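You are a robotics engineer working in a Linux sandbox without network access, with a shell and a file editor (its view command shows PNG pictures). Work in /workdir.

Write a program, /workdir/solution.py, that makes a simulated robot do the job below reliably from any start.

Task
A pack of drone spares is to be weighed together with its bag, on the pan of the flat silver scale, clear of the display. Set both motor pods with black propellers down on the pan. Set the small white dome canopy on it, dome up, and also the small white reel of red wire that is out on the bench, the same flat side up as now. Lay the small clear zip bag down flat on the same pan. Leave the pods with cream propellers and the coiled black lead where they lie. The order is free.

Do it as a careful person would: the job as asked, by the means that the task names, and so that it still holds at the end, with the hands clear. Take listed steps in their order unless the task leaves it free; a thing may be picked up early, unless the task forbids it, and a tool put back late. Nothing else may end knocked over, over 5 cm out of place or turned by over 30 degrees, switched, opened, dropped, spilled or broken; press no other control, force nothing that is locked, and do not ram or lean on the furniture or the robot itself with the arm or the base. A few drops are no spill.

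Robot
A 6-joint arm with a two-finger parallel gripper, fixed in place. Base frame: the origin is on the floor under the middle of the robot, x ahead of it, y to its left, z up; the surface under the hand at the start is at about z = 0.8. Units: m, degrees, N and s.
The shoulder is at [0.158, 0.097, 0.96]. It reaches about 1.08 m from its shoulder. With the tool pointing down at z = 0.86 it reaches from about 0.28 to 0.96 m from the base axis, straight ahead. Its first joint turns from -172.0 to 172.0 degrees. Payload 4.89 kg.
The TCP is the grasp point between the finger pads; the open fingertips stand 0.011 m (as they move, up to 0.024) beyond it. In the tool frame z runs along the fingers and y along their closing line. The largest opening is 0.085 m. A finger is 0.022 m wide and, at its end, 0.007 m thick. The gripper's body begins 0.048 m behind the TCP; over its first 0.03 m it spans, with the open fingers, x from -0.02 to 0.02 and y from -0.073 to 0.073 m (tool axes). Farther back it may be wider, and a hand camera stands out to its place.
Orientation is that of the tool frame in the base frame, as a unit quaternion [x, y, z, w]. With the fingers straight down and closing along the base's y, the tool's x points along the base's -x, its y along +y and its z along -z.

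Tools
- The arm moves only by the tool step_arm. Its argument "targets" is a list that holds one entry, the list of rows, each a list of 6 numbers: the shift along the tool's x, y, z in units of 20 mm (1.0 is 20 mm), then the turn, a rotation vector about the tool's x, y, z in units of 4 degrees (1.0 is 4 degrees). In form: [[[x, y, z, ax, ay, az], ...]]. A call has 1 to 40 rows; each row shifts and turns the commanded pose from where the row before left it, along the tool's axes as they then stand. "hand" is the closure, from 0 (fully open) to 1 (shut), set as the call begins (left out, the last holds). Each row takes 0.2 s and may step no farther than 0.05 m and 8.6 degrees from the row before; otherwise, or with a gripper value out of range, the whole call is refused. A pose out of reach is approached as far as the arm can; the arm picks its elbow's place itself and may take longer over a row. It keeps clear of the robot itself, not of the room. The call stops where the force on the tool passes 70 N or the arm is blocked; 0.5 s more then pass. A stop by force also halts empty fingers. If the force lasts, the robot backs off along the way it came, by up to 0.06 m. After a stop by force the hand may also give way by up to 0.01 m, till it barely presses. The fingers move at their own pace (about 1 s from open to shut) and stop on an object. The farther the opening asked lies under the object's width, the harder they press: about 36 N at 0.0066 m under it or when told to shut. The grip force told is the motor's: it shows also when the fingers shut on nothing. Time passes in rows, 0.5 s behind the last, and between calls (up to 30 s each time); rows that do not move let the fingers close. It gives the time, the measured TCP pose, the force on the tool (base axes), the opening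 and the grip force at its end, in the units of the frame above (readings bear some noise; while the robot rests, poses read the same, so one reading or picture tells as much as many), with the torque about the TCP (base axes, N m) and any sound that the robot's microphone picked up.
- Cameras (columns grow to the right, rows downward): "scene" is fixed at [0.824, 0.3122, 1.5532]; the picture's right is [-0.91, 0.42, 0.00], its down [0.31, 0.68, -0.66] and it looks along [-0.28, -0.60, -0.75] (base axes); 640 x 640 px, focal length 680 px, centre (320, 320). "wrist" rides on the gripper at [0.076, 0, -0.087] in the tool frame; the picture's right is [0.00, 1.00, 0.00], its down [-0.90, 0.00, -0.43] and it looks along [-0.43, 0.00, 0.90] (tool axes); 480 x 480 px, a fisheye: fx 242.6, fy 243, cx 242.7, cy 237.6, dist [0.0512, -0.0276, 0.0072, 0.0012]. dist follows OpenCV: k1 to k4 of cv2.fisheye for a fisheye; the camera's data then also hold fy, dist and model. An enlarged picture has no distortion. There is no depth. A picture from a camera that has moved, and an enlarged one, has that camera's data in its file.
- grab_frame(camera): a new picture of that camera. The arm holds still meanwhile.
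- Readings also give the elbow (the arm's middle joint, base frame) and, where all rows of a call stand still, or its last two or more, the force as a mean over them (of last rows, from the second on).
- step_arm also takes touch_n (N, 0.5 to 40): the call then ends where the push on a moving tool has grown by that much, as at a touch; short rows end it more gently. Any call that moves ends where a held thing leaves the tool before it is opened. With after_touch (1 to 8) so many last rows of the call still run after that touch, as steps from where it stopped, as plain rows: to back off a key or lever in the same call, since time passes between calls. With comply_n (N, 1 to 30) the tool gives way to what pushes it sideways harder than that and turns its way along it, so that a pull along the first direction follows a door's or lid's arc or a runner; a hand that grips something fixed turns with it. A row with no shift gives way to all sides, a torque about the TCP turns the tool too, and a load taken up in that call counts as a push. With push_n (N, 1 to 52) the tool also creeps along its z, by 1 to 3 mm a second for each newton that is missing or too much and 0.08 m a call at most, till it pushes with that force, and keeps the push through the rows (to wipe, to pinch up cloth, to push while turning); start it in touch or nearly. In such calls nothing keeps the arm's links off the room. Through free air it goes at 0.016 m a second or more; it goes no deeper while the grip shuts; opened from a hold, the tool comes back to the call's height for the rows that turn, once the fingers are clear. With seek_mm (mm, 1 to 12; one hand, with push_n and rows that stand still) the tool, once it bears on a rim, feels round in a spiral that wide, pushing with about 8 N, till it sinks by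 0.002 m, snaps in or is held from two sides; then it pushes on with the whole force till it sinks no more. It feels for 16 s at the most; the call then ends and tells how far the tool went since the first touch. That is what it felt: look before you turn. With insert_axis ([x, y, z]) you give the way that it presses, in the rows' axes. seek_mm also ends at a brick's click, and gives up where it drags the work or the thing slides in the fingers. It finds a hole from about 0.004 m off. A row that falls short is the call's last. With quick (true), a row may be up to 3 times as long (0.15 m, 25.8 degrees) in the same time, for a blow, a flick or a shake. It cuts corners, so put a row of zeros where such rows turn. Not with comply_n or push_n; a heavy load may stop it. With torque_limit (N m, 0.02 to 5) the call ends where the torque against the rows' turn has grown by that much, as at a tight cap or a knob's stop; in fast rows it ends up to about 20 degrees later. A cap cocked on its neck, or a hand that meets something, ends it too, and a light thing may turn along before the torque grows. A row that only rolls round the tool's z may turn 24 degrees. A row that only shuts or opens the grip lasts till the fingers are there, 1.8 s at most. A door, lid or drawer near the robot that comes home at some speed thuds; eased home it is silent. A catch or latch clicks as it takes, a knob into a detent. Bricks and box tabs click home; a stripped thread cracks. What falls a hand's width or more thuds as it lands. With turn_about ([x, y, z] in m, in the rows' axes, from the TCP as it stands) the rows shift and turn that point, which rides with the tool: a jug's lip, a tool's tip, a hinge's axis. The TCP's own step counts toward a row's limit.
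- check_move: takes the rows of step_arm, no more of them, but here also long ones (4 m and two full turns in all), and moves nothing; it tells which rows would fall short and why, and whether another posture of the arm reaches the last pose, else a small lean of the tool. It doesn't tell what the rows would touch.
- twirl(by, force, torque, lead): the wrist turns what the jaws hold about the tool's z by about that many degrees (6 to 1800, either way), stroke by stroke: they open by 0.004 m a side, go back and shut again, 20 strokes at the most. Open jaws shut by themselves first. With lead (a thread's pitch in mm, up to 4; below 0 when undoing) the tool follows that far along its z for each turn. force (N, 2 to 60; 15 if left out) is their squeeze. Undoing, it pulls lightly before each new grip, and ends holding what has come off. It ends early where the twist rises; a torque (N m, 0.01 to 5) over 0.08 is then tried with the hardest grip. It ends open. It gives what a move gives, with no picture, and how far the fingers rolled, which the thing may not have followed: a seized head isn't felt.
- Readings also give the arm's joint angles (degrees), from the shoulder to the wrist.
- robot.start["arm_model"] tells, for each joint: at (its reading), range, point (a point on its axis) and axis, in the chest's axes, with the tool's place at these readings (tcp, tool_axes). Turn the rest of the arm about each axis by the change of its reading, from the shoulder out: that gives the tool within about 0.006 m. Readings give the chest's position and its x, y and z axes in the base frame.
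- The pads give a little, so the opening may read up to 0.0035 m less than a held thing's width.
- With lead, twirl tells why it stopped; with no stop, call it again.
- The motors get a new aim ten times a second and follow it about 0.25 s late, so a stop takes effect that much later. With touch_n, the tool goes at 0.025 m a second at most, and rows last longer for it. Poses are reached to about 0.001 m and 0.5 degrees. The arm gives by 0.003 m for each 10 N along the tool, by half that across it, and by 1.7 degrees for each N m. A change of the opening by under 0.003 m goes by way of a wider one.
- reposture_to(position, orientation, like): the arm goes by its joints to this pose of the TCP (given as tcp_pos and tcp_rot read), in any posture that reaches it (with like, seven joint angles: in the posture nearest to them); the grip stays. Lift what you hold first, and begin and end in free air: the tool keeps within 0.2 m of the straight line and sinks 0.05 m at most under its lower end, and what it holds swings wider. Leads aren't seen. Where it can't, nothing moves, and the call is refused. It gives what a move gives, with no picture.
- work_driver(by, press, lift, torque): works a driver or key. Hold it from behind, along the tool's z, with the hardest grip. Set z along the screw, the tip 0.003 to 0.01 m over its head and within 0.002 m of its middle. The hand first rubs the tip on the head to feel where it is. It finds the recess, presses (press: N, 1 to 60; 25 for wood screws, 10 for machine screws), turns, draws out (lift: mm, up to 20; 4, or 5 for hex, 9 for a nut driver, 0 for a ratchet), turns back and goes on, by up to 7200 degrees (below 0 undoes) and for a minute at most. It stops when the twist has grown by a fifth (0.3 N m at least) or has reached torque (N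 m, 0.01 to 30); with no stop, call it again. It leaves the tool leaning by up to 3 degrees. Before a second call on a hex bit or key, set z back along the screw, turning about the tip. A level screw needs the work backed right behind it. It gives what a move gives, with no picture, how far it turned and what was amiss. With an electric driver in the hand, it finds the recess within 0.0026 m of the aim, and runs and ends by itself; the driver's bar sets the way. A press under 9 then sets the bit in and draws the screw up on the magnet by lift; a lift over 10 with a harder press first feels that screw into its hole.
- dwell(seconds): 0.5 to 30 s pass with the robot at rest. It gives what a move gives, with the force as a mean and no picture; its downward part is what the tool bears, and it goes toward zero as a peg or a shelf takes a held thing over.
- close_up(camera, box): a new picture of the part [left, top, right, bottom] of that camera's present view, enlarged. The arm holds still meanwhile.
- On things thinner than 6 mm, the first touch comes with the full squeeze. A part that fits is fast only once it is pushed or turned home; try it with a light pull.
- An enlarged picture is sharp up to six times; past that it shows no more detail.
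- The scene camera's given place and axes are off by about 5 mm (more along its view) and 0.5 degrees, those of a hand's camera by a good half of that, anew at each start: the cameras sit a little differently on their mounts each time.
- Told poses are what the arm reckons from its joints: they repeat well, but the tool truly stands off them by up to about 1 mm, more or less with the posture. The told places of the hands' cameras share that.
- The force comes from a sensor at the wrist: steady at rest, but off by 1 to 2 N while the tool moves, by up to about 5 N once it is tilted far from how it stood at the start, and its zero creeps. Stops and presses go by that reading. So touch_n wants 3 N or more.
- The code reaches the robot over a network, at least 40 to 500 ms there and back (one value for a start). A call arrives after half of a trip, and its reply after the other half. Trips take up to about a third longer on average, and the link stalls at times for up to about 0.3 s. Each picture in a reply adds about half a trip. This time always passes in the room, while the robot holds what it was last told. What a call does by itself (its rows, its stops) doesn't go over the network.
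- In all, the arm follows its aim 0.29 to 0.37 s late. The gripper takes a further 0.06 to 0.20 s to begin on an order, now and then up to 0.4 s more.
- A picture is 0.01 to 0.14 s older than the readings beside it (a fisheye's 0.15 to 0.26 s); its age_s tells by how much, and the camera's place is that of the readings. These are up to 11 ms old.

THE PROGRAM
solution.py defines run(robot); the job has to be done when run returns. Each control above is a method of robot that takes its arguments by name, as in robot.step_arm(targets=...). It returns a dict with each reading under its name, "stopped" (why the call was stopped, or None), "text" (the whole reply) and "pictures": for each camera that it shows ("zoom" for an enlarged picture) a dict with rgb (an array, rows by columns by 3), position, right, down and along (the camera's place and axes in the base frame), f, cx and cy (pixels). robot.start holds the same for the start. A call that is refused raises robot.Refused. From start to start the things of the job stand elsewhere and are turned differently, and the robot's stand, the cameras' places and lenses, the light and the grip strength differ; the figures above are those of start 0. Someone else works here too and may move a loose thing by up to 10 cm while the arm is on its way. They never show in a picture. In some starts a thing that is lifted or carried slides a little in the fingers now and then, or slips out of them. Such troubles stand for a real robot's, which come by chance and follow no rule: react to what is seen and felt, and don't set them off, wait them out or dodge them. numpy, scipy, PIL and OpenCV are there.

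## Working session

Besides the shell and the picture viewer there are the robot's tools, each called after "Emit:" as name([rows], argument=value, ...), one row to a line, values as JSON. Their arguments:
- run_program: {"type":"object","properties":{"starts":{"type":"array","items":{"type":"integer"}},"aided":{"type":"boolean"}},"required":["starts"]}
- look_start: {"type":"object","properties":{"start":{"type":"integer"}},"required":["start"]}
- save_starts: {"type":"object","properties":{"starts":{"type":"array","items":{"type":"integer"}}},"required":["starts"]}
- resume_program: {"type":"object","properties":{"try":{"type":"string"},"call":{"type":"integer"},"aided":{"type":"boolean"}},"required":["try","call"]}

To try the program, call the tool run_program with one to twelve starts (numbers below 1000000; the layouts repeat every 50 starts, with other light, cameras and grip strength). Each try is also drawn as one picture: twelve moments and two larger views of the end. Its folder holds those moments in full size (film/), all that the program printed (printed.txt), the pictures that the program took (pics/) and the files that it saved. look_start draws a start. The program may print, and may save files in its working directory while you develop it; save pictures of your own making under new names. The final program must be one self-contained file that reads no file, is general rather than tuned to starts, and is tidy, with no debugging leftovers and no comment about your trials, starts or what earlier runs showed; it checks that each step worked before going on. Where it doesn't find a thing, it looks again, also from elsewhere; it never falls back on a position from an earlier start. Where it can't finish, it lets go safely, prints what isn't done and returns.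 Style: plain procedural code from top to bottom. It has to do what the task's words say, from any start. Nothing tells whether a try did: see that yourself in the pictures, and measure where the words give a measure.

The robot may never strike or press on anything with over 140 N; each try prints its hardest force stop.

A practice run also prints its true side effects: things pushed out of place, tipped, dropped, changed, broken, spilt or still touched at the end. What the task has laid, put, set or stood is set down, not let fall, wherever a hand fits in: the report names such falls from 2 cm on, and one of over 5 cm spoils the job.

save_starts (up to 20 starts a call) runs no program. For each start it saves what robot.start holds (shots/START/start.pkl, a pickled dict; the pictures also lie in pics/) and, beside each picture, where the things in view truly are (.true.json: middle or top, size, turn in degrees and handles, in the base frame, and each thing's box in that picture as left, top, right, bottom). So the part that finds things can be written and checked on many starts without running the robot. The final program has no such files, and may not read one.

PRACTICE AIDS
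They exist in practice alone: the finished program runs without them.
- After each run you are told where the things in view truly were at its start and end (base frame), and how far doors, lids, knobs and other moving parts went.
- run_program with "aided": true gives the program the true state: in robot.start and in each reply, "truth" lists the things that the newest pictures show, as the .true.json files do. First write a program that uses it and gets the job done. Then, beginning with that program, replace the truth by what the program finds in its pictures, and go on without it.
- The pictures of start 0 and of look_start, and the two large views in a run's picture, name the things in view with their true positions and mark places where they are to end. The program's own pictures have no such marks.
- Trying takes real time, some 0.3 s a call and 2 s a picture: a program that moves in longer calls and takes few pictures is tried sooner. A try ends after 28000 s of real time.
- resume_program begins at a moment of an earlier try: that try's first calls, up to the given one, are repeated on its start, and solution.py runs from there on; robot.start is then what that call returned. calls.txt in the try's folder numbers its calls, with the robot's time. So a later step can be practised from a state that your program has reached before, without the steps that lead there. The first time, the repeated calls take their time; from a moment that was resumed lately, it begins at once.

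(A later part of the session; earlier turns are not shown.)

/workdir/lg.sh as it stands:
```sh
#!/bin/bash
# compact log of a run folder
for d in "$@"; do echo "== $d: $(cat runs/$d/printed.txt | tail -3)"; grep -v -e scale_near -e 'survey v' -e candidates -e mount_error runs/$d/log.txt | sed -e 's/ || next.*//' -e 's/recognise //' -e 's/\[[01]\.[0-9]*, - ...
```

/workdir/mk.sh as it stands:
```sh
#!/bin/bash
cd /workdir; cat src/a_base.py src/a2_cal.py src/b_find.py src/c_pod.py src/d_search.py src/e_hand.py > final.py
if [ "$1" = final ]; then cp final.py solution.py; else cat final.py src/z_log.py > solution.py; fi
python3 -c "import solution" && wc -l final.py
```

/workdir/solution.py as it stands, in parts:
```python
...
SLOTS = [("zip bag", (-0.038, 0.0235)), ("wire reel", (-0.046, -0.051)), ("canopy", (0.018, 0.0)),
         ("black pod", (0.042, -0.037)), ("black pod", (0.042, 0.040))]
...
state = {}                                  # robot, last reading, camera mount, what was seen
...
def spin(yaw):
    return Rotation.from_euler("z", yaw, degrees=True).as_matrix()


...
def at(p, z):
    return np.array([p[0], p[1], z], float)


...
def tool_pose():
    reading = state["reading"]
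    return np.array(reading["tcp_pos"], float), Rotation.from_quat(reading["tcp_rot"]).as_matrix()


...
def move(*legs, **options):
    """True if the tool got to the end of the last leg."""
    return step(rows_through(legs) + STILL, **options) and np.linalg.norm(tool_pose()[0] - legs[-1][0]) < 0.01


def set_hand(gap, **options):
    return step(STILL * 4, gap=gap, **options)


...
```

View /workdir/v/a.png

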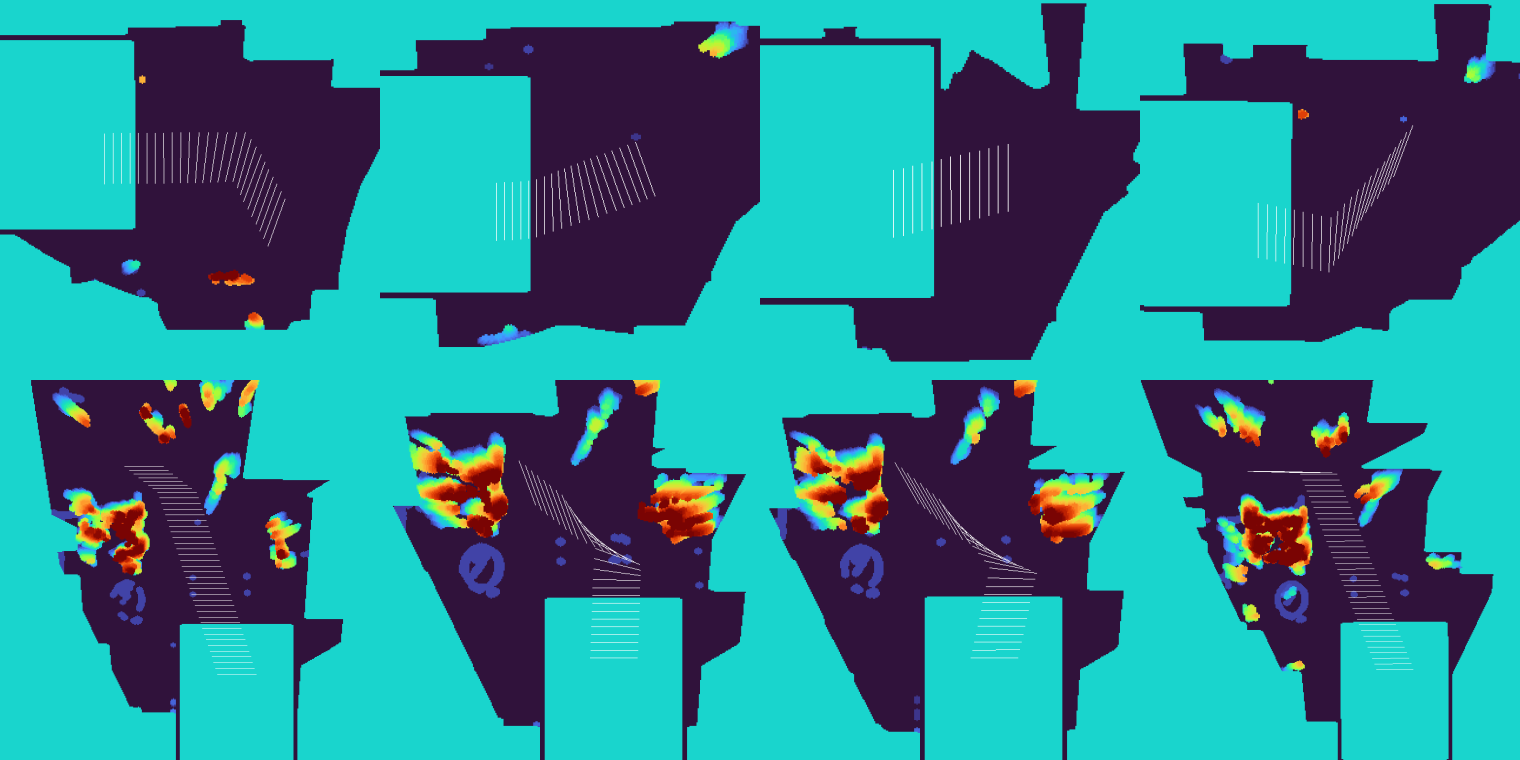

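Emit:
run_program(starts=[13,4,30,10,11,14], aided=true)

```text
start 13: the program ran to its end; ended at 443 s after 233 calls; force stops 0; side effects: none; picture: runs/018_start13/film.png
truly, at the start (base frame, m): black anticlockwise motor pod middle [0.892, -0.076, 0.818], turned 178.0 degrees; bench scale pan top [0.628, -0.25, 0.818], turned -90.0 degrees; black anticlockwise motor pod middle [0.839, -0.034, 0.821], turned 87.0 degrees; drone canopy middle [0.965, -0.107, 0.809], turned -94.0 degrees; wire reel middle [0.582, -0.546, 0.811], turned -152.0 degrees; zip bag middle [0.616, -0.066, 0.804], its own corners [[0.572, -0.033, 0.805], [0.566, -0.091, 0.806], [0.66, -0.1, 0.804], [0.665, -0.042, 0.805]], 100% lying open; arm card middle [0.747, 0.034, 0.804], turned 177.0 degrees; guide cover middle [0.81, 0.04, 0.803], turned to -0.0 degrees (shut 0.0, open 178.0); charging lead middle [0.757, -0.08, 0.801]; build guide middle [0.81, 0.04, 0.802], turned -86.0 degrees; USB plug middle [0.768, -0.076, 0.803], turned -124.0 degrees; parts list middle [0.815, 0.039, 0.8], its own corners [[0.737, 0.087, 0.8], [0.744, -0.02, 0.8], [0.894, -0.01, 0.8], [0.886, 0.098, 0.8]], 100% lying open; arm card middle [0.841, 0.031, 0.806], turned 180.0 degrees; arm card middle [0.847, 0.041, 0.804], turned -180.0 degrees; white clockwise motor pod middle [0.828, -0.098, 0.816], turned -63.0 degrees; propeller middle [0.851, -0.016, 0.806], turned to 1.3 degrees (shut 0.0, open 360.0)
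truly, at the end (base frame, m): black anticlockwise motor pod middle [0.67, -0.296, 0.836], turned -86.0 degrees; bench scale pan top [0.628, -0.25, 0.818], turned -90.0 degrees; black anticlockwise motor pod middle [0.673, -0.222, 0.839], turned 51.0 degrees; drone canopy middle [0.645, -0.251, 0.827], turned -95.0 degrees; wire reel middle [0.582, -0.301, 0.829], turned -132.0 degrees; zip bag middle [0.584, -0.226, 0.824], its own corners [[0.56, -0.276, 0.826], [0.613, -0.268, 0.83], [0.61, -0.178, 0.82], [0.552, -0.182, 0.823]], 98% lying open; arm card middle [0.747, 0.034, 0.804], turned 177.0 degrees; guide cover middle [0.81, 0.04, 0.803], turned to -0.0 degrees (shut 0.0, open 178.0); charging lead middle [0.757, -0.08, 0.801]; build guide middle [0.81, 0.04, 0.802], turned -86.0 degrees; USB plug middle [0.768, -0.076, 0.803], turned -124.0 degrees; parts list middle [0.815, 0.039, 0.8], its own corners [[0.737, 0.087, 0.8], [0.744, -0.02, 0.8], [0.894, -0.01, 0.8], [0.886, 0.098, 0.8]], 100% lying open; arm card middle [0.841, 0.031, 0.806], turned 180.0 degrees; arm card middle [0.847, 0.042, 0.804], turned -180.0 degrees; white clockwise motor pod middle [0.828, -0.098, 0.816], turned -63.0 degrees; propeller middle [0.69, -0.209, 0.823], turned to -0.3 degrees (shut 0.0, open 360.0)
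truly, parts that move: guide cover turns from 0 (shut) to 178 (open) degrees: -0 at the start, -0 to -0 on the way, -0 at the end; propeller turns from 0 (shut) to 360 (open) degrees: 1.3 at the start, -0.3 to 1.7 on the way, -0.3 at the end; bench scale tare button slides from 0 (shut) to 2 (open) mm: -0 at the start, -0 to -0 on the way, -0 at the end; propeller turns from 0 (shut) to 360 (open) degrees: 0 at the start, 0 to 0 on the way, 0 at the end; propeller turns from 0 (shut) to 360 (open) degrees: 1.3 at the start, 1.3 to 1.3 on the way, 1.3 at the end; propeller turns from 0 (shut) to 360 (open) degrees: 0 at the start, 0 to 0 on the way, 0 at the end; throttle dial turns from 0 (shut) to 120 (open) degrees: 0 at the start, 0 to 0 on the way, 0 at the end; charger mode slider slides from 0 (shut) to 32 (open) mm: 0 at the start, 0 to 0 on the way, 0 at the end
All five things are on the pan.

start 4: the program ran to its end; ended at 636 s after 307 calls; force stops 0; side effects: none; picture: runs/018_start4/film.png
truly, at the start (base frame, m): black anticlockwise motor pod middle [0.942, -0.076, 0.818], turned 178.0 degrees; bench scale pan top [0.678, -0.25, 0.818], turned -90.0 degrees; black anticlockwise motor pod middle [0.889, -0.034, 0.821], turned 87.0 degrees; drone canopy middle [1.02, -0.04, 0.809], turned 95.0 degrees; wire reel middle [0.681, -0.388, 0.811], turned -163.0 degrees; zip bag middle [0.666, -0.067, 0.804], its own corners [[0.622, -0.033, 0.805], [0.616, -0.091, 0.806], [0.71, -0.1, 0.804], [0.715, -0.042, 0.805]], 100% lying open; bench scale tare button middle [0.574, -0.305, 0.819], slid to -0.0 (shut 0.0, open 0.002); bench scale middle [0.66, -0.25, 0.809], turned -90.0 degrees
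truly, at the end (base frame, m): black anticlockwise motor pod middle [0.721, -0.296, 0.836], turned -86.0 degrees; bench scale pan top [0.678, -0.25, 0.818], turned -90.0 degrees; black anticlockwise motor pod middle [0.724, -0.222, 0.839], turned 51.0 degrees; drone canopy middle [0.694, -0.251, 0.827], turned 96.0 degrees; wire reel middle [0.63, -0.301, 0.829], turned -143.0 degrees; zip bag middle [0.638, -0.228, 0.823], its own corners [[0.663, -0.179, 0.828], [0.608, -0.187, 0.828], [0.619, -0.268, 0.825], [0.661, -0.269, 0.825]], 89% lying open; bench scale tare button middle [0.574, -0.305, 0.819], slid to -0.0 (shut 0.0, open 0.002); bench scale middle [0.66, -0.25, 0.809], turned -90.0 degrees; propeller middle [0.737, -0.287, 0.823], turned to 1.0 degrees (shut 0.0, open 360.0); propeller middle [0.74, -0.209, 0.823], turned to -0.5 degrees (shut 0.0, open 360.0)
truly, parts that move: bench scale tare button slides from 0 (shut) to 2 (open) mm: -0 at the start, -0 to -0 on the way, -0 at the end; guide cover turns from 0 (shut) to 178 (open) degrees: -0 at the start, -0 to -0 on the way, -0 at the end; propeller turns from 0 (shut) to 360 (open) degrees: 0 at the start, 0 to 1 on the way, 1 at the end; propeller turns from 0 (shut) to 360 (open) degrees: 0 at the start, 0 to 0 on the way, 0 at the end; propeller turns from 0 (shut) to 360 (open) degrees: 1.3 at the start, 1.3 to 1.3 on the way, 1.3 at the end; throttle dial turns from 0 (shut) to 120 (open) degrees: 0 at the start, 0 to 0 on the way, 0 at the end; charger mode slider slides from 0 (shut) to 32 (open) mm: 0 at the start, 0 to 0 on the way, 0 at the end; charger start key slides from 0 (shut) to 2 (open) mm: -0 at the start, -0 to -0 on the way, -0 at the end
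All five things are on the pan.

start 30: the program ran to its end; ended at 703 s after 323 calls; force stops 0; side effects: none; picture: runs/018_start30/film.png
truly, at the start (base frame, m): black anticlockwise motor pod middle [0.942, -0.126, 0.818], turned 178.0 degrees; bench scale pan top [0.678, -0.3, 0.818], turned -90.0 degrees; black anticlockwise motor pod middle [0.889, -0.084, 0.821], turned 87.0 degrees; drone canopy middle [0.744, -0.158, 0.809], turned -162.0 degrees; wire reel middle [0.646, -0.633, 0.811], turned 11.0 degrees; zip bag middle [0.666, -0.117, 0.804], its own corners [[0.622, -0.083, 0.805], [0.616, -0.141, 0.806], [0.71, -0.15, 0.804], [0.715, -0.092, 0.805]], 100% lying open; bench scale tare button middle [0.574, -0.355, 0.819], slid to -0.0 (shut 0.0, open 0.002); bench scale middle [0.66, -0.3, 0.809], turned -90.0 degrees; arm card middle [0.831, -0.275, 0.801], turned -88.0 degrees; charging lead middle [0.807, -0.13, 0.801]; USB plug middle [0.818, -0.126, 0.803], turned -124.0 degrees; white clockwise motor pod middle [0.878, -0.148, 0.816], turned -63.0 degrees
truly, at the end (base frame, m): black anticlockwise motor pod middle [0.726, -0.345, 0.836], turned -86.0 degrees; bench scale pan top [0.678, -0.3, 0.818], turned -90.0 degrees; black anticlockwise motor pod middle [0.724, -0.272, 0.839], turned 51.0 degrees; drone canopy middle [0.696, -0.298, 0.827], turned 100.0 degrees; wire reel middle [0.633, -0.351, 0.829], turned 3.0 degrees; zip bag middle [0.638, -0.275, 0.823], its own corners [[0.609, -0.322, 0.828], [0.661, -0.316, 0.84], [0.67, -0.23, 0.82], [0.611, -0.228, 0.82]], 96% lying open; bench scale tare button middle [0.574, -0.355, 0.819], slid to -0.0 (shut 0.0, open 0.002); bench scale middle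 [0.66, -0.3, 0.809], turned -90.0 degrees; propeller middle [0.74, -0.259, 0.823], turned to -0.2 degrees (shut 0.0, open 360.0); propeller middle [0.742, -0.336, 0.823], turned to 0.0 degrees (shut 0.0, open 360.0); arm card middle [0.831, -0.275, 0.801], turned -88.0 degrees; charging lead middle [0.807, -0.13, 0.801]; USB plug middle [0.818, -0.126, 0.803], turned -124.0 degrees; white clockwise motor pod middle [0.878, -0.148, 0.816], turned -63.0 degrees
truly, parts that move: bench scale tare button slides from 0 (shut) to 2 (open) mm: -0 at the start, -0 to -0 on the way, -0 at the end; guide cover turns from 0 (shut) to 178 (open) degrees: -0 at the start, -0 to -0 on the way, -0 at the end; propeller turns from 0 (shut) to 360 (open) degrees: 1.3 at the start, 0 to 1.3 on the way, 0 at the end; propeller turns from 0 (shut) to 360 (open) degrees: 1.3 at the start, 1.3 to 1.3 on the way, 1.3 at the end; propeller turns from 0 (shut) to 360 (open) degrees: 0 at the start, 0 to 0 on the way, 0 at the end; throttle dial turns from 0 (shut) to 120 (open) degrees: 0 at the start, 0 to 0 on the way, 0 at the end; charger mode slider slides from 0 (shut) to 32 (open) mm: 0 at the start, 0 to 0 on the way, 0 at the end; thrust stand switch turns from 0 (shut) to 24 (open) degrees: 0 at the start, 0 to 0 on the way, 0 at the end
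All five things are on the pan.

start 10: the program ran to its end; ended at 436 s after 232 calls; force stops 0; side effects: none; picture: runs/018_start10/film.png
truly, at the start (base frame, m): black anticlockwise motor pod middle [0.842, -0.126, 0.818], turned 178.0 degrees; bench scale pan top [0.578, -0.3, 0.818], turned -90.0 degrees; black anticlockwise motor pod middle [0.789, -0.084, 0.821], turned 87.0 degrees; drone canopy middle [0.818, -0.189, 0.809], turned -90.0 degrees; wire reel middle [0.624, -0.619, 0.811], turned -15.0 degrees; zip bag middle [0.567, -0.116, 0.804], its own corners [[0.522, -0.083, 0.805], [0.516, -0.141, 0.806], [0.61, -0.15, 0.804], [0.615, -0.092, 0.805]], 100% lying open; arm card middle [0.697, -0.016, 0.804], turned 177.0 degrees; micro plug middle [0.678, -0.144, 0.802], turned -93.0 degrees; charging lead middle [0.707, -0.13, 0.801]; USB plug middle [0.718, -0.126, 0.803], turned -124.0 degrees; guide cover middle [0.76, -0.009, 0.803], turned to -0.0 degrees (shut 0.0, open 178.0); build guide middle [0.76, -0.009, 0.802], turned -86.0 degrees; arm card middle [0.791, -0.019, 0.806], turned 180.0 degrees; propeller middle [0.786, -0.127, 0.821], turned to 0.0 degrees (shut 0.0, open 360.0); white clockwise motor pod middle [0.778, -0.148, 0.816], turned -63.0 degrees; arm card middle [0.797, -0.008, 0.804], turned -180.0 degrees
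truly, at the end (base frame, m): black anticlockwise motor pod middle [0.621, -0.347, 0.836], turned -87.0 degrees; bench scale pan top [0.578, -0.3, 0.818], turned -90.0 degrees; black anticlockwise motor pod middle [0.624, -0.272, 0.839], turned 51.0 degrees; drone canopy middle [0.595, -0.301, 0.827], turned -21.0 degrees; wire reel middle [0.534, -0.351, 0.829], turned -25.0 degrees; zip bag middle [0.534, -0.277, 0.824], its own corners [[0.51, -0.328, 0.827], [0.564, -0.318, 0.83], [0.561, -0.23, 0.82], [0.503, -0.234, 0.825]], 97% lying open; arm card middle [0.697, -0.016, 0.804], turned 178.0 degrees; micro plug middle [0.678, -0.144, 0.802], turned -93.0 degrees; charging lead middle [0.707, -0.13, 0.801]; USB plug middle [0.718, -0.126, 0.803], turned -124.0 degrees; guide cover middle [0.76, -0.009, 0.803], turned to -0.0 degrees (shut 0.0, open 178.0); build guide middle [0.76, -0.009, 0.802], turned -86.0 degrees; arm card middle [0.791, -0.018, 0.806], turned 180.0 degrees; propeller middle [0.786, -0.127, 0.821], turned to 0.0 degrees (shut 0.0, open 360.0); white clockwise motor pod middle [0.778, -0.148, 0.816], turned -63.0 degrees; propeller middle [0.64, -0.26, 0.823], turned to -0.3 degrees (shut 0.0, open 360.0)
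truly, parts that move: guide cover turns from 0 (shut) to 178 (open) degrees: -0 at the start, -0 to -0 on the way, -0 at the end; propeller turns from 0 (shut) to 360 (open) degrees: 0 at the start, -0.1 to 1.5 on the way, 0 at the end; propeller turns from 0 (shut) to 360 (open) degrees: 1.3 at the start, 1.3 to 1.3 on the way, 1.3 at the end; propeller turns from 0 (shut) to 360 (open) degrees: 0 at the start, 0 to 0 on the way, 0 at the end; propeller turns from 0 (shut) to 360 (open) degrees: 0 at the start, 0 to 0 on the way, 0 at the end; throttle dial turns from 0 (shut) to 120 (open) degrees: 0 at the start, 0 to 0 on the way, 0 at the end; charger mode slider slides from 0 (shut) to 32 (open) mm: 0 at the start, 0 to 0 on the way, 0 at the end; thrust stand switch turns from 0 (shut) to 24 (open) degrees: 0 at the start, 0 to 0 on the way, 0 at the end
All five things are on the pan.

start 11: the program ran to its end; ended at 486 s after 282 calls; force stops 0; side effects: none; picture: runs/018_start11/film.png
truly, at the start (base frame, m): black anticlockwise motor pod middle [0.842, -0.126, 0.818], turned 178.0 degrees; bench scale pan top [0.578, -0.3, 0.818], turned -90.0 degrees; black anticlockwise motor pod middle [0.789, -0.084, 0.821], turned 87.0 degrees; drone canopy middle [0.818, -0.189, 0.809], turned -90.0 degrees; wire reel middle [0.499, -0.673, 0.811], turned -136.0 degrees; zip bag middle [0.567, -0.116, 0.804], its own corners [[0.522, -0.083, 0.805], [0.516, -0.141, 0.806], [0.61, -0.15, 0.804], [0.615, -0.092, 0.805]], 100% lying open; flight hub middle [0.75, 0.2, 0.809], turned -90.0 degrees; arm card middle [0.697, -0.016, 0.804], turned 177.0 degrees; guide cover middle [0.76, -0.009, 0.803], turned to -0.0 degrees (shut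 0.0, open 178.0); build guide middle [0.76, -0.009, 0.802], turned -86.0 degrees; parts list middle [0.765, -0.011, 0.8], its own corners [[0.687, 0.038, 0.8], [0.694, -0.07, 0.8], [0.844, -0.059, 0.8], [0.836, 0.048, 0.8]], 100% lying open
truly, at the end (base frame, m): black anticlockwise motor pod middle [0.621, -0.343, 0.836], turned -86.0 degrees; bench scale pan top [0.578, -0.3, 0.818], turned -90.0 degrees; black anticlockwise motor pod middle [0.623, -0.272, 0.839], turned 51.0 degrees; drone canopy middle [0.595, -0.3, 0.827], turned -32.0 degrees; wire reel middle [0.53, -0.35, 0.829], turned -138.0 degrees; zip bag middle [0.539, -0.272, 0.826], its own corners [[0.512, -0.321, 0.829], [0.562, -0.314, 0.834], [0.569, -0.228, 0.819], [0.51, -0.227, 0.825]], 93% lying open; flight hub middle [0.75, 0.2, 0.809], turned -90.0 degrees; arm card middle [0.697, -0.016, 0.804], turned 177.0 degrees; guide cover middle [0.76, -0.01, 0.803], turned to -0.0 degrees (shut 0.0, open 178.0); build guide middle [0.76, -0.01, 0.802], turned -87.0 degrees; parts list middle [0.765, -0.011, 0.8], its own corners [[0.687, 0.038, 0.8], [0.694, -0.07, 0.8], [0.844, -0.059, 0.8], [0.836, 0.048, 0.8]], 100% lying open
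truly, parts that move: guide cover turns from 0 (shut) to 178 (open) degrees: -0 at the start, -0 to -0 on the way, -0 at the end; propeller turns from 0 (shut) to 360 (open) degrees: 1.3 at the start, 1.3 to 1.6 on the way, 1.6 at the end; propeller turns from 0 (shut) to 360 (open) degrees: 0 at the start, 0 to 0 on the way, 0 at the end; propeller turns from 0 (shut) to 360 (open) degrees: 0 at the start, 0 to 0 on the way, 0 at the end; throttle dial turns from 0 (shut) to 120 (open) degrees: 0 at the start, 0 to 0 on the way, 0 at the end; thrust stand switch turns from 0 (shut) to 24 (open) degrees: 0 at the start, 0 to 0 on the way, 0 at the end; charger mode slider slides from 0 (shut) to 32 (open) mm: 0 at the start, 0 to 0 on the way, 0 at the end; charger start key slides from 0 (shut) to 2 (open) mm: -0 at the start, -0 to -0 on the way, -0 at the end
All five things are on the pan.

start 14: the program ran to its end; ended at 440 s after 233 calls; force stops 0; side effects: none; picture: runs/018_start14/film.png
truly, at the start (base frame, m): black anticlockwise motor pod middle [0.892, -0.076, 0.818], turned 178.0 degrees; bench scale pan top [0.628, -0.25, 0.818], turned -90.0 degrees; black anticlockwise motor pod middle [0.839, -0.034, 0.821], turned 87.0 degrees; drone canopy middle [0.868, -0.139, 0.809], turned -90.0 degrees; wire reel middle [0.685, -0.43, 0.811], turned -134.0 degrees; zip bag middle [0.616, -0.066, 0.804], its own corners [[0.572, -0.033, 0.805], [0.566, -0.091, 0.806], [0.66, -0.1, 0.804], [0.665, -0.042, 0.805]], 100% lying open; arm card middle [0.747, 0.034, 0.804], turned 177.0 degrees; guide cover middle [0.81, 0.04, 0.803], turned to -0.0 degrees (shut 0.0, open 178.0); build guide middle [0.81, 0.04, 0.802],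 turned -86.0 degrees; micro plug middle [0.728, -0.094, 0.802], turned -93.0 degrees; parts list middle [0.815, 0.039, 0.8], its own corners [[0.737, 0.087, 0.8], [0.744, -0.02, 0.8], [0.894, -0.01, 0.8], [0.886, 0.098, 0.8]], 100% lying open; flight hub middle [0.8, 0.25, 0.809], turned -90.0 degrees; charging lead middle [0.757, -0.08, 0.801]; USB plug middle [0.768, -0.076, 0.803], turned -124.0 degrees; arm card middle [0.841, 0.031, 0.806], turned 180.0 degrees; arm card middle [0.847, 0.041, 0.804], turned -180.0 degrees
truly, at the end (base frame, m): black anticlockwise motor pod middle [0.672, -0.292, 0.836], turned -86.0 degrees; bench scale pan top [0.628, -0.25, 0.818], turned -90.0 degrees; black anticlockwise motor pod middle [0.672, -0.222, 0.839], turned 51.0 degrees; drone canopy middle [0.646, -0.251, 0.827], turned -20.0 degrees; wire reel middle [0.58, -0.301, 0.829], turned -104.0 degrees; zip bag middle [0.589, -0.224, 0.826], its own corners [[0.562, -0.272, 0.829], [0.613, -0.264, 0.835], [0.619, -0.179, 0.819], [0.561, -0.178, 0.824]], 94% lying open; arm card middle [0.747, 0.034, 0.804], turned 177.0 degrees; guide cover middle [0.81, 0.04, 0.803], turned to -0.0 degrees (shut 0.0, open 178.0); build guide middle [0.81, 0.04, 0.802], turned -86.0 degrees; micro plug middle [0.728, -0.094, 0.802], turned -93.0 degrees; parts list middle [0.815, 0.039, 0.8], its own corners [[0.737, 0.087, 0.8], [0.744, -0.02, 0.8], [0.894, -0.01, 0.8], [0.886, 0.098, 0.8]], 100% lying open; flight hub middle [0.8, 0.25, 0.809], turned -90.0 degrees; charging lead middle [0.757, -0.08, 0.801]; USB plug middle [0.768, -0.076, 0.803], turned -124.0 degrees; arm card middle [0.841, 0.031, 0.806], turned 180.0 degrees; arm card middle [0.847, 0.041, 0.804], turned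 -180.0 degrees
truly, parts that move: guide cover turns from 0 (shut) to 178 (open) degrees: -0 at the start, -0 to -0 on the way, -0 at the end; bench scale tare button slides from 0 (shut) to 2 (open) mm: -0 at the start, -0 to -0 on the way, -0 at the end; propeller turns from 0 (shut) to 360 (open) degrees: 0 at the start, -0.4 to 1.3 on the way, 0 at the end; propeller turns from 0 (shut) to 360 (open) degrees: 0 at the start, 0 to 0 on the way, 0 at the end; propeller turns from 0 (shut) to 360 (open) degrees: 1.3 at the start, 1.3 to 1.3 on the way, 1.3 at the end; throttle dial turns from 0 (shut) to 120 (open) degrees: 0 at the start, 0 to 0 on the way, 0 at the end; charger mode slider slides from 0 (shut) to 32 (open) mm: 0 at the start, 0 to 0 on the way, 0 at the end; charger start key slides from 0 (shut) to 2 (open) mm: -0 at the start, -0 to -0 on the way, -0 at the end
All five things are on the pan.
```

```bash
cd /workdir && cat > lg2.sh <<'EOF'
#!/bin/bash
# only the unusual lines of a run
for d in "$@"; do ./lg.sh $d | awk 'NR==1 || /False|STOPPED|slide|: *$|f [0-9.]+ \/ f [0-9.]+ \/ |f [1-9][0-9]\.[0-9]/' | sed -e 's/the commanded pose now lies on the row.s line, as far along as the tool got//' -e 's/low_way v[0-9]*\( [0-9]*\)*//' | cut -c1-330; done
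EOF
chmod +x lg2.sh; ./lg2.sh $(ls runs | grep ^018)
```

```text
== 018_start10: All five things are on the pan.
== 018_start11: All five things are on the pan.
[ 55.5] v02 zip bag: fit 0.63 like 0.96 pan [-13, 182] yaw -5.5 /  yaw -50 lean 0 turn 95 / f 8.7 / f 8.8 / pinch gap 0.0014 grip 39 / f 5.1 / carry gap 0.0014 grip 39 / transfer zip bag [0.539, -0.272, 0.826] (0.93, 0.835)
[146.3] /  yaw 70 lean 0 turn 20 / f 2.9 / close_on False gap 0.0357 grip 1 / transfer wire reel [0.581, -0.65, 0.811] 0
[176.8] v06 wire reel: 
== 018_start13: All five things are on the pan.
== 018_start14: All five things are on the pan.
[ 60.0] v02 zip bag: fit 0.67 like 0.97 pan [-12, 184] yaw -5.2 /  yaw -50 lean 0 turn 95 / f 8.8 / f 9.0 / pinch gap 0.0016 grip 22 / f 5.1 / carry gap 0.0016 grip 22 / transfer zip bag [0.589, -0.224, 0.826] (0.94, 0.836)
== 018_start30: All five things are on the pan.
[123.3] v03 zip bag: fit 0.61 like 0.99 pan [-39, 24] yaw -77.3 / f 4.5 / slide_bag done / transfer zip bag [0.638, -0.275, 0.823] (0.96, 0.84)
[205.7] /  yaw -50 lean 0 turn -40 / f 3.3 / close_on False gap 0.0352 grip 0 / transfer wire reel [0.718, -0.576, 0.811] 0
[243.4] v07 wire reel: 
[286.6] /  yaw -80 lean 0 turn -10 / f 3.4 / close_on gap 0.0436 grip 42 / f 10.0 / carry gap 0.0436 grip 42 / transfer wire reel [0.633, -0.351, 0.829] 0
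[381.1] /  yaw 0 lean 0 turn 0 / f 3.5 / close_on gap 0.0468 grip 37 / step STOPPED stopped in row 12: the held thing left the tool;  at [0.7427, -0.2348, 0.8469] gap 0.0368 / carry False gap 0.0368 grip 0 / transfer drone can [0.872, -0.239, 0.809] 0
[417.2] v13 canopy: 
== 018_start4: All five things are on the pan.
[ 66.3] v02 zip bag: fit 0.69 like 0.98 pan [-11, 184] yaw -5.2 /  yaw -50 lean 0 turn 95 / f 8.7 / pinch gap 0.0012 grip 5 / step STOPPED stopped in row 14: the held thing left the tool;  at [0.6167, -0.1253, 0.8831] gap 0.0000 / carry False gap 0.0000 grip 0 / transfer zip bag [0.628, -0.097, 0.805] (1.0, 0.812)
[102.5] v03 zip bag: fit 0.68 like 0.99 pan [-49, 152] yaw 38.4 /  yaw -7 lean 0 turn -128 / f 8.7 / f 8.6 / pinch gap 0.0008 grip 33 / step STOPPED stopped in row 23: the held thing left the tool;  at [0.6085, -0.1592, 0.8824] gap 0.0000 / carry False gap 0.0000 grip 27 / transfer zip bag [0.547, -0.142, 0.81] (0.92, 0.822)
[162.2] v05 zip bag: fit 0.47 like 0.96 pan [-128, 107] yaw 69.7 /  yaw -65 lean 0 turn 20 / f 9.0 / f 8.7 / f 8.7 / pinch gap 0.0016 grip 4 / f 5.0 / carry gap 0.0012 grip 4 / transfer zip bag [0.632, -0.226, 0.826] (0.87, 0.837)
[237.1] v06 zip bag: fit 0.50 like 0.96 pan [-44, 26] yaw -70.9 / f 4.2 / slide_bag done / transfer zip bag [0.638, -0.227, 0.823] (0.9, 0.829)
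```

```bash
cd /workdir && cat > src/x_drop.py <<'EOF'

# experiment: pods only, each let go once on its way
SLOTS[:] = SLOTS[3:]
_carry = carry
_dropped = []
def carry(thing, grip, way):
    import os
    n = int(os.getcwd().split('start')[-1]) if 'start' in os.getcwd() else int(abs(state['mount_error'][0]) * 1e7)
    if len(_dropped) > len(state['placed']): return _carry(thing, grip, way)
    _dropped.append(1)
    f = np.random.default_rng(n + 100 * len(_dropped)).uniform(0, 1)
    here, frame = tool_pose(); offset = here - at(thing["place"], thing["ground"])
    mid = (way[0][0] * (1 - f) + way[1][0] * f, way[1][1] * f)
    move(*[(place + spin(turn) @ offset, spin(turn) @ frame, 0.012) for place, turn in (way[0], mid)])
    set_hand(0.016)
    set_hand(0.0)
    print('DROP at %.2f' % f, file=open('log.txt', 'a'))
    return False
EOF
./mk.sh && cat src/x_drop.py >> solution.py
```

```text
1081 final.py
```

Emit:
run_program(starts=[50,51,52,53,56,57], aided=true)

```text
start 50: the program ran to its end; ended at 462 s after 288 calls; force stops 0; side effects: pod was dropped, not set down; black anticlockwise motor pod was let fall 7 cm into its place; picture: runs/019_start50/film.png
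truly, at the start (base frame, m): black anticlockwise motor pod middle [0.842, -0.026, 0.818], turned 178.0 degrees; bench scale pan top [0.578, -0.2, 0.818], turned -90.0 degrees; black anticlockwise motor pod middle [0.789, 0.016, 0.821], turned 87.0 degrees; drone canopy middle [0.818, -0.089, 0.809], turned -90.0 degrees; wire reel middle [0.551, -0.471, 0.811], turned 58.0 degrees; zip bag middle [0.567, -0.016, 0.804], its own corners [[0.522, 0.017, 0.805], [0.516, -0.041, 0.806], [0.61, -0.05, 0.804], [0.615, 0.008, 0.805]], 100% lying open; flight hub middle [0.75, 0.3, 0.809], turned -90.0 degrees; arm card middle [0.697, 0.084, 0.804], turned 177.0 degrees; guide cover middle [0.76, 0.091, 0.803], turned to -0.0 degrees (shut 0.0, open 178.0); build guide middle [0.76, 0.091, 0.802], turned -86.0 degrees
truly, at the end (base frame, m): black anticlockwise motor pod middle [0.865, -0.044, 0.817], turned -16.0 degrees; bench scale pan top [0.578, -0.2, 0.818], turned -90.0 degrees; black anticlockwise motor pod middle [0.623, -0.25, 0.839], turned 51.0 degrees; drone canopy middle [0.818, -0.089, 0.809], turned -89.0 degrees; wire reel middle [0.551, -0.471, 0.811], turned 58.0 degrees; zip bag middle [0.567, -0.016, 0.804], its own corners [[0.522, 0.017, 0.805], [0.516, -0.041, 0.806], [0.61, -0.05, 0.804], [0.615, 0.008, 0.805]], 100% lying open; flight hub middle [0.75, 0.3, 0.809], turned -90.0 degrees; arm card middle [0.697, 0.084, 0.804], turned 178.0 degrees; guide cover middle [0.76, 0.091, 0.803], turned to -0.0 degrees (shut 0.0, open 178.0); build guide middle [0.76, 0.091, 0.802], turned -86.0 degrees
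truly, parts that move: guide cover turns from 0 (shut) to 178 (open) degrees: -0 at the start, -0 to -0 on the way, -0 at the end; bench scale tare button slides from 0 (shut) to 2 (open) mm: -0 at the start, -0 to -0 on the way, -0 at the end; propeller turns from 0 (shut) to 360 (open) degrees: 1.3 at the start, -0 to 1.7 on the way, 0 at the end; propeller turns from 0 (shut) to 360 (open) degrees: 0 at the start, 0 to 0 on the way, 0 at the end; propeller turns from 0 (shut) to 360 (open) degrees: 1.3 at the start, 1.3 to 1.7 on the way, 1.7 at the end; propeller turns from 0 (shut) to 360 (open) degrees: 0 at the start, 0 to 0 on the way, 0 at the end; propeller turns from 0 (shut) to 360 (open) degrees: 0 at the start, 0 to 0 on the way, 0 at the end; charger mode slider slides from 0 (shut) to 32 (open) mm: 0 at the start, 0 to 0 on the way, 0 at the end
Not done, not seen in place on the pan: black pod

start 51: the program ran to its end; ended at 209 s after 129 calls; force stops 0; side effects: none; picture: runs/019_start51/film.png
truly, at the start (base frame, m): black anticlockwise motor pod middle [0.942, -0.076, 0.818], turned 178.0 degrees; bench scale pan top [0.678, -0.25, 0.818], turned -90.0 degrees; black anticlockwise motor pod middle [0.889, -0.034, 0.821], turned 87.0 degrees; drone canopy middle [0.918, -0.139, 0.809], turned -90.0 degrees; wire reel middle [0.612, -0.392, 0.811], turned -9.0 degrees; zip bag middle [0.667, -0.066, 0.804], its own corners [[0.622, -0.033, 0.805], [0.616, -0.091, 0.806], [0.71, -0.1, 0.804], [0.715, -0.042, 0.805]], 100% lying open; bench scale tare button middle [0.574, -0.305, 0.819], slid to -0.0 (shut 0.0, open 0.002); bench scale middle [0.66, -0.25, 0.809], turned -90.0 degrees
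truly, at the end (base frame, m): black anticlockwise motor pod middle [0.722, -0.278, 0.835], turned 83.0 degrees; bench scale pan top [0.678, -0.25, 0.818], turned -90.0 degrees; black anticlockwise motor pod middle [0.721, -0.222, 0.839], turned 51.0 degrees; drone canopy middle [0.918, -0.139, 0.809], turned -90.0 degrees; wire reel middle [0.612, -0.392, 0.811], turned -9.0 degrees; zip bag middle [0.667, -0.066, 0.804], its own corners [[0.622, -0.033, 0.805], [0.616, -0.091, 0.806], [0.71, -0.1, 0.804], [0.715, -0.042, 0.805]], 100% lying open; bench scale tare button middle [0.574, -0.305, 0.819], slid to -0.0 (shut 0.0, open 0.002); bench scale middle [0.66, -0.25, 0.809], turned -90.0 degrees; propeller middle [0.739, -0.288, 0.823], turned to 75.7 degrees (shut 0.0, open 360.0); propeller middle [0.738, -0.21, 0.823], turned to -1.5 degrees (shut 0.0, open 360.0)
truly, parts that move: bench scale tare button slides from 0 (shut) to 2 (open) mm: -0 at the start, -0 to -0 on the way, -0 at the end; guide cover turns from 0 (shut) to 178 (open) degrees: -0 at the start, -0 to -0 on the way, -0 at the end; propeller turns from 0 (shut) to 360 (open) degrees: 0 at the start, 0 to 75.7 on the way, 75.7 at the end; propeller turns from 0 (shut) to 360 (open) degrees: 0 at the start, 0 to 0 on the way, 0 at the end; propeller turns from 0 (shut) to 360 (open) degrees: 1.3 at the start, 1.3 to 1.3 on the way, 1.3 at the end; throttle dial turns from 0 (shut) to 120 (open) degrees: 0 at the start, 0 to 0 on the way, 0 at the end; charger mode slider slides from 0 (shut) to 32 (open) mm: 0 at the start, 0 to 0 on the way, 0 at the end; thrust stand switch turns from 0 (shut) to 24 (open) degrees: 0 at the start, 0 to 0 on the way, 0 at the end
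All five things are on the pan.

start 52: the program ran to its end; ended at 246 s after 129 calls; force stops 0; side effects: pod was pushed out of place; picture: runs/019_start52/film.png
truly, at the start (base frame, m): black anticlockwise motor pod middle [0.892, -0.126, 0.818], turned 178.0 degrees; bench scale pan top [0.628, -0.3, 0.818], turned -90.0 degrees; black anticlockwise motor pod middle [0.839, -0.084, 0.821], turned 87.0 degrees; drone canopy middle [0.868, -0.189, 0.809], turned -90.0 degrees; wire reel middle [0.566, -0.557, 0.811], turned 162.0 degrees; zip bag middle [0.616, -0.116, 0.804], its own corners [[0.572, -0.083, 0.805], [0.566, -0.141, 0.806], [0.66, -0.15, 0.804], [0.665, -0.092, 0.805]], 100% lying open; flight hub middle [0.8, 0.2, 0.809], turned -90.0 degrees; arm card middle [0.747, -0.016, 0.804], turned 177.0 degrees; guide cover middle [0.81, -0.01, 0.803], turned to -0.0 degrees (shut 0.0, open 178.0); build guide middle [0.81, -0.01, 0.802], turned -86.0 degrees; parts list middle [0.815, -0.011, 0.8], its own corners [[0.737, 0.037, 0.8], [0.744, -0.07, 0.8], [0.894, -0.06, 0.8], [0.886, 0.048, 0.8]], 100% lying open; arm card middle [0.841, -0.019, 0.806], turned 180.0 degrees; arm card middle [0.847, -0.009, 0.804], turned -180.0 degrees; micro plug middle [0.728, -0.144, 0.802], turned -93.0 degrees; USB plug middle [0.768, -0.126, 0.803], turned -124.0 degrees; charging lead middle [0.757, -0.13, 0.801]
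truly, at the end (base frame, m): black anticlockwise motor pod middle [0.675, -0.346, 0.836], turned -86.0 degrees; bench scale pan top [0.628, -0.3, 0.818], turned -90.0 degrees; black anticlockwise motor pod middle [0.671, -0.248, 0.839], turned 90.0 degrees; drone canopy middle [0.869, -0.189, 0.809], turned -90.0 degrees; wire reel middle [0.566, -0.557, 0.811], turned 162.0 degrees; zip bag middle [0.616, -0.116, 0.804], its own corners [[0.572, -0.083, 0.805], [0.566, -0.141, 0.806], [0.66, -0.15, 0.804], [0.665, -0.092, 0.805]], 100% lying open; flight hub middle [0.8, 0.2, 0.809], turned -90.0 degrees; arm card middle [0.747, -0.016, 0.804], turned 178.0 degrees; guide cover middle [0.81, -0.01, 0.803], turned to -0.0 degrees (shut 0.0, open 178.0); build guide middle [0.81, -0.01, 0.802], turned -86.0 degrees; parts list middle [0.815, -0.011, 0.8], its own corners [[0.737, 0.037, 0.8], [0.744, -0.07, 0.8], [0.894, -0.06, 0.8], [0.886, 0.048, 0.8]], 100% lying open; arm card middle [0.841, -0.019, 0.806], turned 180.0 degrees; arm card middle [0.847, -0.008, 0.804], turned -180.0 degrees; micro plug middle [0.728, -0.144, 0.802], turned -93.0 degrees; USB plug middle [0.768, -0.126, 0.803], turned -124.0 degrees; charging lead middle [0.757, -0.13, 0.801]
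truly, parts that move: guide cover turns from 0 (shut) to 178 (open) degrees: -0 at the start, -0 to -0 on the way, -0 at the end; propeller turns from 0 (shut) to 360 (open) degrees: 0 at the start, 0 to 0 on the way, 0 at the end; propeller turns from 0 (shut) to 360 (open) degrees: 1.3 at the start, 1.3 to 1.3 on the way, 1.3 at the end; propeller turns from 0 (shut) to 360 (open) degrees: 0 at the start, 0 to 0 on the way, 0 at the end; throttle dial turns from 0 (shut) to 120 (open) degrees: 0 at the start, 0 to 0 on the way, 0 at the end; thrust stand switch turns from 0 (shut) to 24 (open) degrees: 0 at the start, 0 to 0 on the way, 0 at the end; charger mode slider slides from 0 (shut) to 32 (open) mm: 0 at the start, 0 to 0 on the way, 0 at the end; charger start key slides from 0 (shut) to 2 (open) mm: -0 at the start, -0 to -0 on the way, -0 at the end
All five things are on the pan.

start 53: the program ran to its end; ended at 382 s after 200 calls; force stops 0; side effects: black anticlockwise motor pod was let fall 4 cm into its place; picture: runs/019_start53/film.png
truly, at the start (base frame, m): black anticlockwise motor pod middle [0.842, -0.026, 0.818], turned 178.0 degrees; bench scale pan top [0.578, -0.2, 0.818], turned -90.0 degrees; black anticlockwise motor pod middle [0.789, 0.016, 0.821], turned 87.0 degrees; drone canopy middle [0.818, -0.089, 0.809], turned -90.0 degrees; wire reel middle [0.577, -0.555, 0.811], turned -29.0 degrees; zip bag middle [0.567, -0.016, 0.804], its own corners [[0.522, 0.017, 0.805], [0.516, -0.041, 0.806], [0.61, -0.05, 0.804], [0.615, 0.008, 0.805]], 100% lying open; bench scale middle [0.56, -0.2, 0.809], turned -90.0 degrees; bench scale tare button middle [0.474, -0.255, 0.819], slid to -0.0 (shut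 0.0, open 0.002); charging lead middle [0.707, -0.03, 0.801]; USB plug middle [0.718, -0.026, 0.803], turned -124.0 degrees; arm card middle [0.697, 0.084, 0.804], turned 177.0 degrees; white clockwise motor pod middle [0.778, -0.048, 0.816], turned -63.0 degrees; arm card middle [0.732, -0.174, 0.801], turned -88.0 degrees; propeller middle [0.786, -0.027, 0.821], turned to 0.0 degrees (shut 0.0, open 360.0); guide cover middle [0.76, 0.091, 0.803], turned to -0.0 degrees (shut 0.0, open 178.0); build guide middle [0.76, 0.091, 0.802], turned -86.0 degrees
truly, at the end (base frame, m): black anticlockwise motor pod middle [0.625, -0.252, 0.836], turned -83.0 degrees; bench scale pan top [0.578, -0.2, 0.818], turned -90.0 degrees; black anticlockwise motor pod middle [0.624, -0.146, 0.839], turned 89.0 degrees; drone canopy middle [0.818, -0.089, 0.809], turned -90.0 degrees; wire reel middle [0.577, -0.555, 0.811], turned -29.0 degrees; zip bag middle [0.567, -0.016, 0.804], its own corners [[0.522, 0.017, 0.805], [0.516, -0.041, 0.806], [0.61, -0.05, 0.804], [0.615, 0.008, 0.805]], 100% lying open; propeller middle [0.64, -0.158, 0.823], turned to 72.9 degrees (shut 0.0, open 360.0); bench scale middle [0.56, -0.2, 0.809], turned -90.0 degrees; bench scale tare button middle [0.474, -0.255, 0.819], slid to -0.0 (shut 0.0, open 0.002); charging lead middle [0.707, -0.03, 0.801]; USB plug middle [0.718, -0.026, 0.803], turned -124.0 degrees; propeller middle [0.642, -0.242, 0.823], turned to 0.1 degrees (shut 0.0, open 360.0); arm card middle [0.697, 0.084, 0.804], turned 178.0 degrees; white clockwise motor pod middle [0.778, -0.048, 0.816], turned -63.0 degrees; arm card middle [0.732, -0.174, 0.801], turned -88.0 degrees; propeller middle [0.786, -0.027, 0.821],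 turned to 0.0 degrees (shut 0.0, open 360.0)
truly, parts that move: bench scale tare button slides from 0 (shut) to 2 (open) mm: -0 at the start, -0 to -0 on the way, -0 at the end; propeller turns from 0 (shut) to 360 (open) degrees: 0 at the start, 0 to 121.8 on the way, 5.6 at the end; guide cover turns from 0 (shut) to 178 (open) degrees: -0 at the start, -0 to -0 on the way, -0 at the end; propeller turns from 0 (shut) to 360 (open) degrees: 0 at the start, 0 to 0 on the way, 0 at the end; propeller turns from 0 (shut) to 360 (open) degrees: 1.3 at the start, 1.3 to 1.3 on the way, 1.3 at the end; propeller turns from 0 (shut) to 360 (open) degrees: 0 at the start, 0 to 0 on the way, 0 at the end; propeller turns from 0 (shut) to 360 (open) degrees: 0 at the start, 0 to 0 on the way, 0 at the end; charger mode slider slides from 0 (shut) to 32 (open) mm: 0 at the start, 0 to 0 on the way, 0 at the end
All five things are on the pan.

start 56: the program ran to its end; ended at 234 s after 128 calls; force stops 0; side effects: none; picture: runs/019_start56/film.png
truly, at the start (base frame, m): black anticlockwise motor pod middle [0.942, -0.026, 0.818], turned 178.0 degrees; bench scale pan top [0.678, -0.2, 0.818], turned -90.0 degrees; black anticlockwise motor pod middle [0.889, 0.016, 0.821], turned 87.0 degrees; drone canopy middle [0.918, -0.089, 0.809], turned -90.0 degrees; wire reel middle [0.604, -0.381, 0.811], turned -24.0 degrees; zip bag middle [0.667, -0.017, 0.804], its own corners [[0.622, 0.017, 0.805], [0.616, -0.041, 0.806], [0.71, -0.05, 0.804], [0.715, 0.008, 0.805]], 100% lying open; bench scale tare button middle [0.574, -0.255, 0.819], slid to -0.0 (shut 0.0, open 0.002); bench scale middle [0.66, -0.2, 0.809], turned -90.0 degrees
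truly, at the end (base frame, m): black anticlockwise motor pod middle [0.72, -0.249, 0.836], turned -90.0 degrees; bench scale pan top [0.678, -0.2, 0.818], turned -90.0 degrees; black anticlockwise motor pod middle [0.721, -0.148, 0.839], turned 90.0 degrees; drone canopy middle [0.918, -0.09, 0.809], turned -90.0 degrees; wire reel middle [0.604, -0.381, 0.811], turned -24.0 degrees; zip bag middle [0.667, -0.017, 0.804], its own corners [[0.622, 0.017, 0.805], [0.616, -0.041, 0.806], [0.71, -0.05, 0.804], [0.715, 0.008, 0.805]], 100% lying open; bench scale tare button middle [0.574, -0.255, 0.819], slid to -0.0 (shut 0.0, open 0.002); bench scale middle [0.66, -0.2, 0.809], turned -90.0 degrees; propeller middle [0.737, -0.16, 0.823], turned to 74.5 degrees (shut 0.0, open 360.0); propeller middle [0.737, -0.242, 0.823], turned to 1.2 degrees (shut 0.0, open 360.0)
truly, parts that move: bench scale tare button slides from 0 (shut) to 2 (open) mm: -0 at the start, -0 to -0 on the way, -0 at the end; propeller turns from 0 (shut) to 360 (open) degrees: 0 at the start, 0 to 0.1 on the way, 0.1 at the end; guide cover turns from 0 (shut) to 178 (open) degrees: -0 at the start, -0 to -0 on the way, -0 at the end; propeller turns from 0 (shut) to 360 (open) degrees: 1.3 at the start, 1.3 to 1.4 on the way, 1.4 at the end; charger mode slider slides from 0 (shut) to 32 (open) mm: 0 at the start, 0 to 0 on the way, 0 at the end; throttle dial turns from 0 (shut) to 120 (open) degrees: 0 at the start, 0 to 0 on the way, 0 at the end; thrust stand switch turns from 0 (shut) to 24 (open) degrees: 0 at the start, 0 to 0 on the way, 0 at the end; charger start key slides from 0 (shut) to 2 (open) mm: -0 at the start, -0 to -0 on the way, -0 at the end
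All five things are on the pan.

start 57: the program ran to its end; ended at 215 s after 128 calls; force stops 0; side effects: none; picture: runs/019_start57/film.png
truly, at the start (base frame, m): black anticlockwise motor pod middle [0.892, -0.026, 0.818], turned 178.0 degrees; bench scale pan top [0.628, -0.2, 0.818], turned -90.0 degrees; black anticlockwise motor pod middle [0.839, 0.016, 0.821], turned 87.0 degrees; drone canopy middle [0.868, -0.089, 0.809], turned -90.0 degrees; wire reel middle [0.624, -0.505, 0.811], turned -1.0 degrees; zip bag middle [0.617, -0.016, 0.804], its own corners [[0.572, 0.017, 0.805], [0.566, -0.041, 0.806], [0.66, -0.05, 0.804], [0.665, 0.008, 0.805]], 100% lying open; bench scale middle [0.61, -0.2, 0.809], turned -90.0 degrees; bench scale tare button middle [0.524, -0.255, 0.819], slid to -0.0 (shut 0.0, open 0.002); micro plug middle [0.728, -0.044, 0.802], turned -93.0 degrees; charging lead middle [0.757, -0.03, 0.801]; USB plug middle [0.768, -0.026, 0.803], turned -124.0 degrees; arm card middle [0.782, -0.175, 0.801], turned -88.0 degrees; white clockwise motor pod middle [0.828, -0.048, 0.816], turned -63.0 degrees; propeller middle [0.836, -0.027, 0.821], turned to 0.0 degrees (shut 0.0, open 360.0); arm card middle [0.747, 0.084, 0.804], turned 177.0 degrees
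truly, at the end (base frame, m): black anticlockwise motor pod middle [0.671, -0.249, 0.836], turned -86.0 degrees; bench scale pan top [0.628, -0.2, 0.818], turned -90.0 degrees; black anticlockwise motor pod middle [0.672, -0.148, 0.839], turned 90.0 degrees; drone canopy middle [0.871, -0.089, 0.809], turned -91.0 degrees; wire reel middle [0.624, -0.505, 0.811], turned -1.0 degrees; zip bag middle [0.617, -0.016, 0.804], its own corners [[0.572, 0.017, 0.805], [0.566, -0.041, 0.806], [0.66, -0.05, 0.804], [0.665, 0.008, 0.805]], 100% lying open; bench scale middle [0.61, -0.2, 0.809], turned -90.0 degrees; propeller middle [0.688, -0.16, 0.823], turned to 73.1 degrees (shut 0.0, open 360.0); bench scale tare button middle [0.524, -0.255, 0.819], slid to -0.0 (shut 0.0, open 0.002); propeller middle [0.688, -0.24, 0.823], turned to 2.0 degrees (shut 0.0, open 360.0); micro plug middle [0.728, -0.044, 0.802], turned -93.0 degrees; charging lead middle [0.757, -0.03, 0.801]; arm card middle [0.782, -0.175, 0.801], turned -88.0 degrees; USB plug middle [0.768, -0.026, 0.803], turned -124.0 degrees; white clockwise motor pod middle [0.828, -0.048, 0.816], turned -63.0 degrees; propeller middle [0.836, -0.027, 0.821], turned to 0.0 degrees (shut 0.0, open 360.0)
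truly, parts that move: bench scale tare button slides from 0 (shut) to 2 (open) mm: -0 at the start, -0 to -0 on the way, -0 at the end; propeller turns from 0 (shut) to 360 (open) degrees: 0 at the start, 0 to 2 on the way, 2 at the end; propeller turns from 0 (shut) to 360 (open) degrees: 0 at the start, 0 to 0 on the way, 0 at the end; guide cover turns from 0 (shut) to 178 (open) degrees: -0 at the start, -0 to -0 on the way, -0 at the end; propeller turns from 0 (shut) to 360 (open) degrees: 1.3 at the start, 1.3 to 1.3 on the way, 1.3 at the end; propeller turns from 0 (shut) to 360 (open) degrees: 0 at the start, 0 to 0 on the way, 0 at the end; propeller turns from 0 (shut) to 360 (open) degrees: 0 at the start, 0 to 0 on the way, 0 at the end; charger mode slider slides from 0 (shut) to 32 (open) mm: 0 at the start, 0 to 0 on the way, 0 at the end
All five things are on the pan.
```

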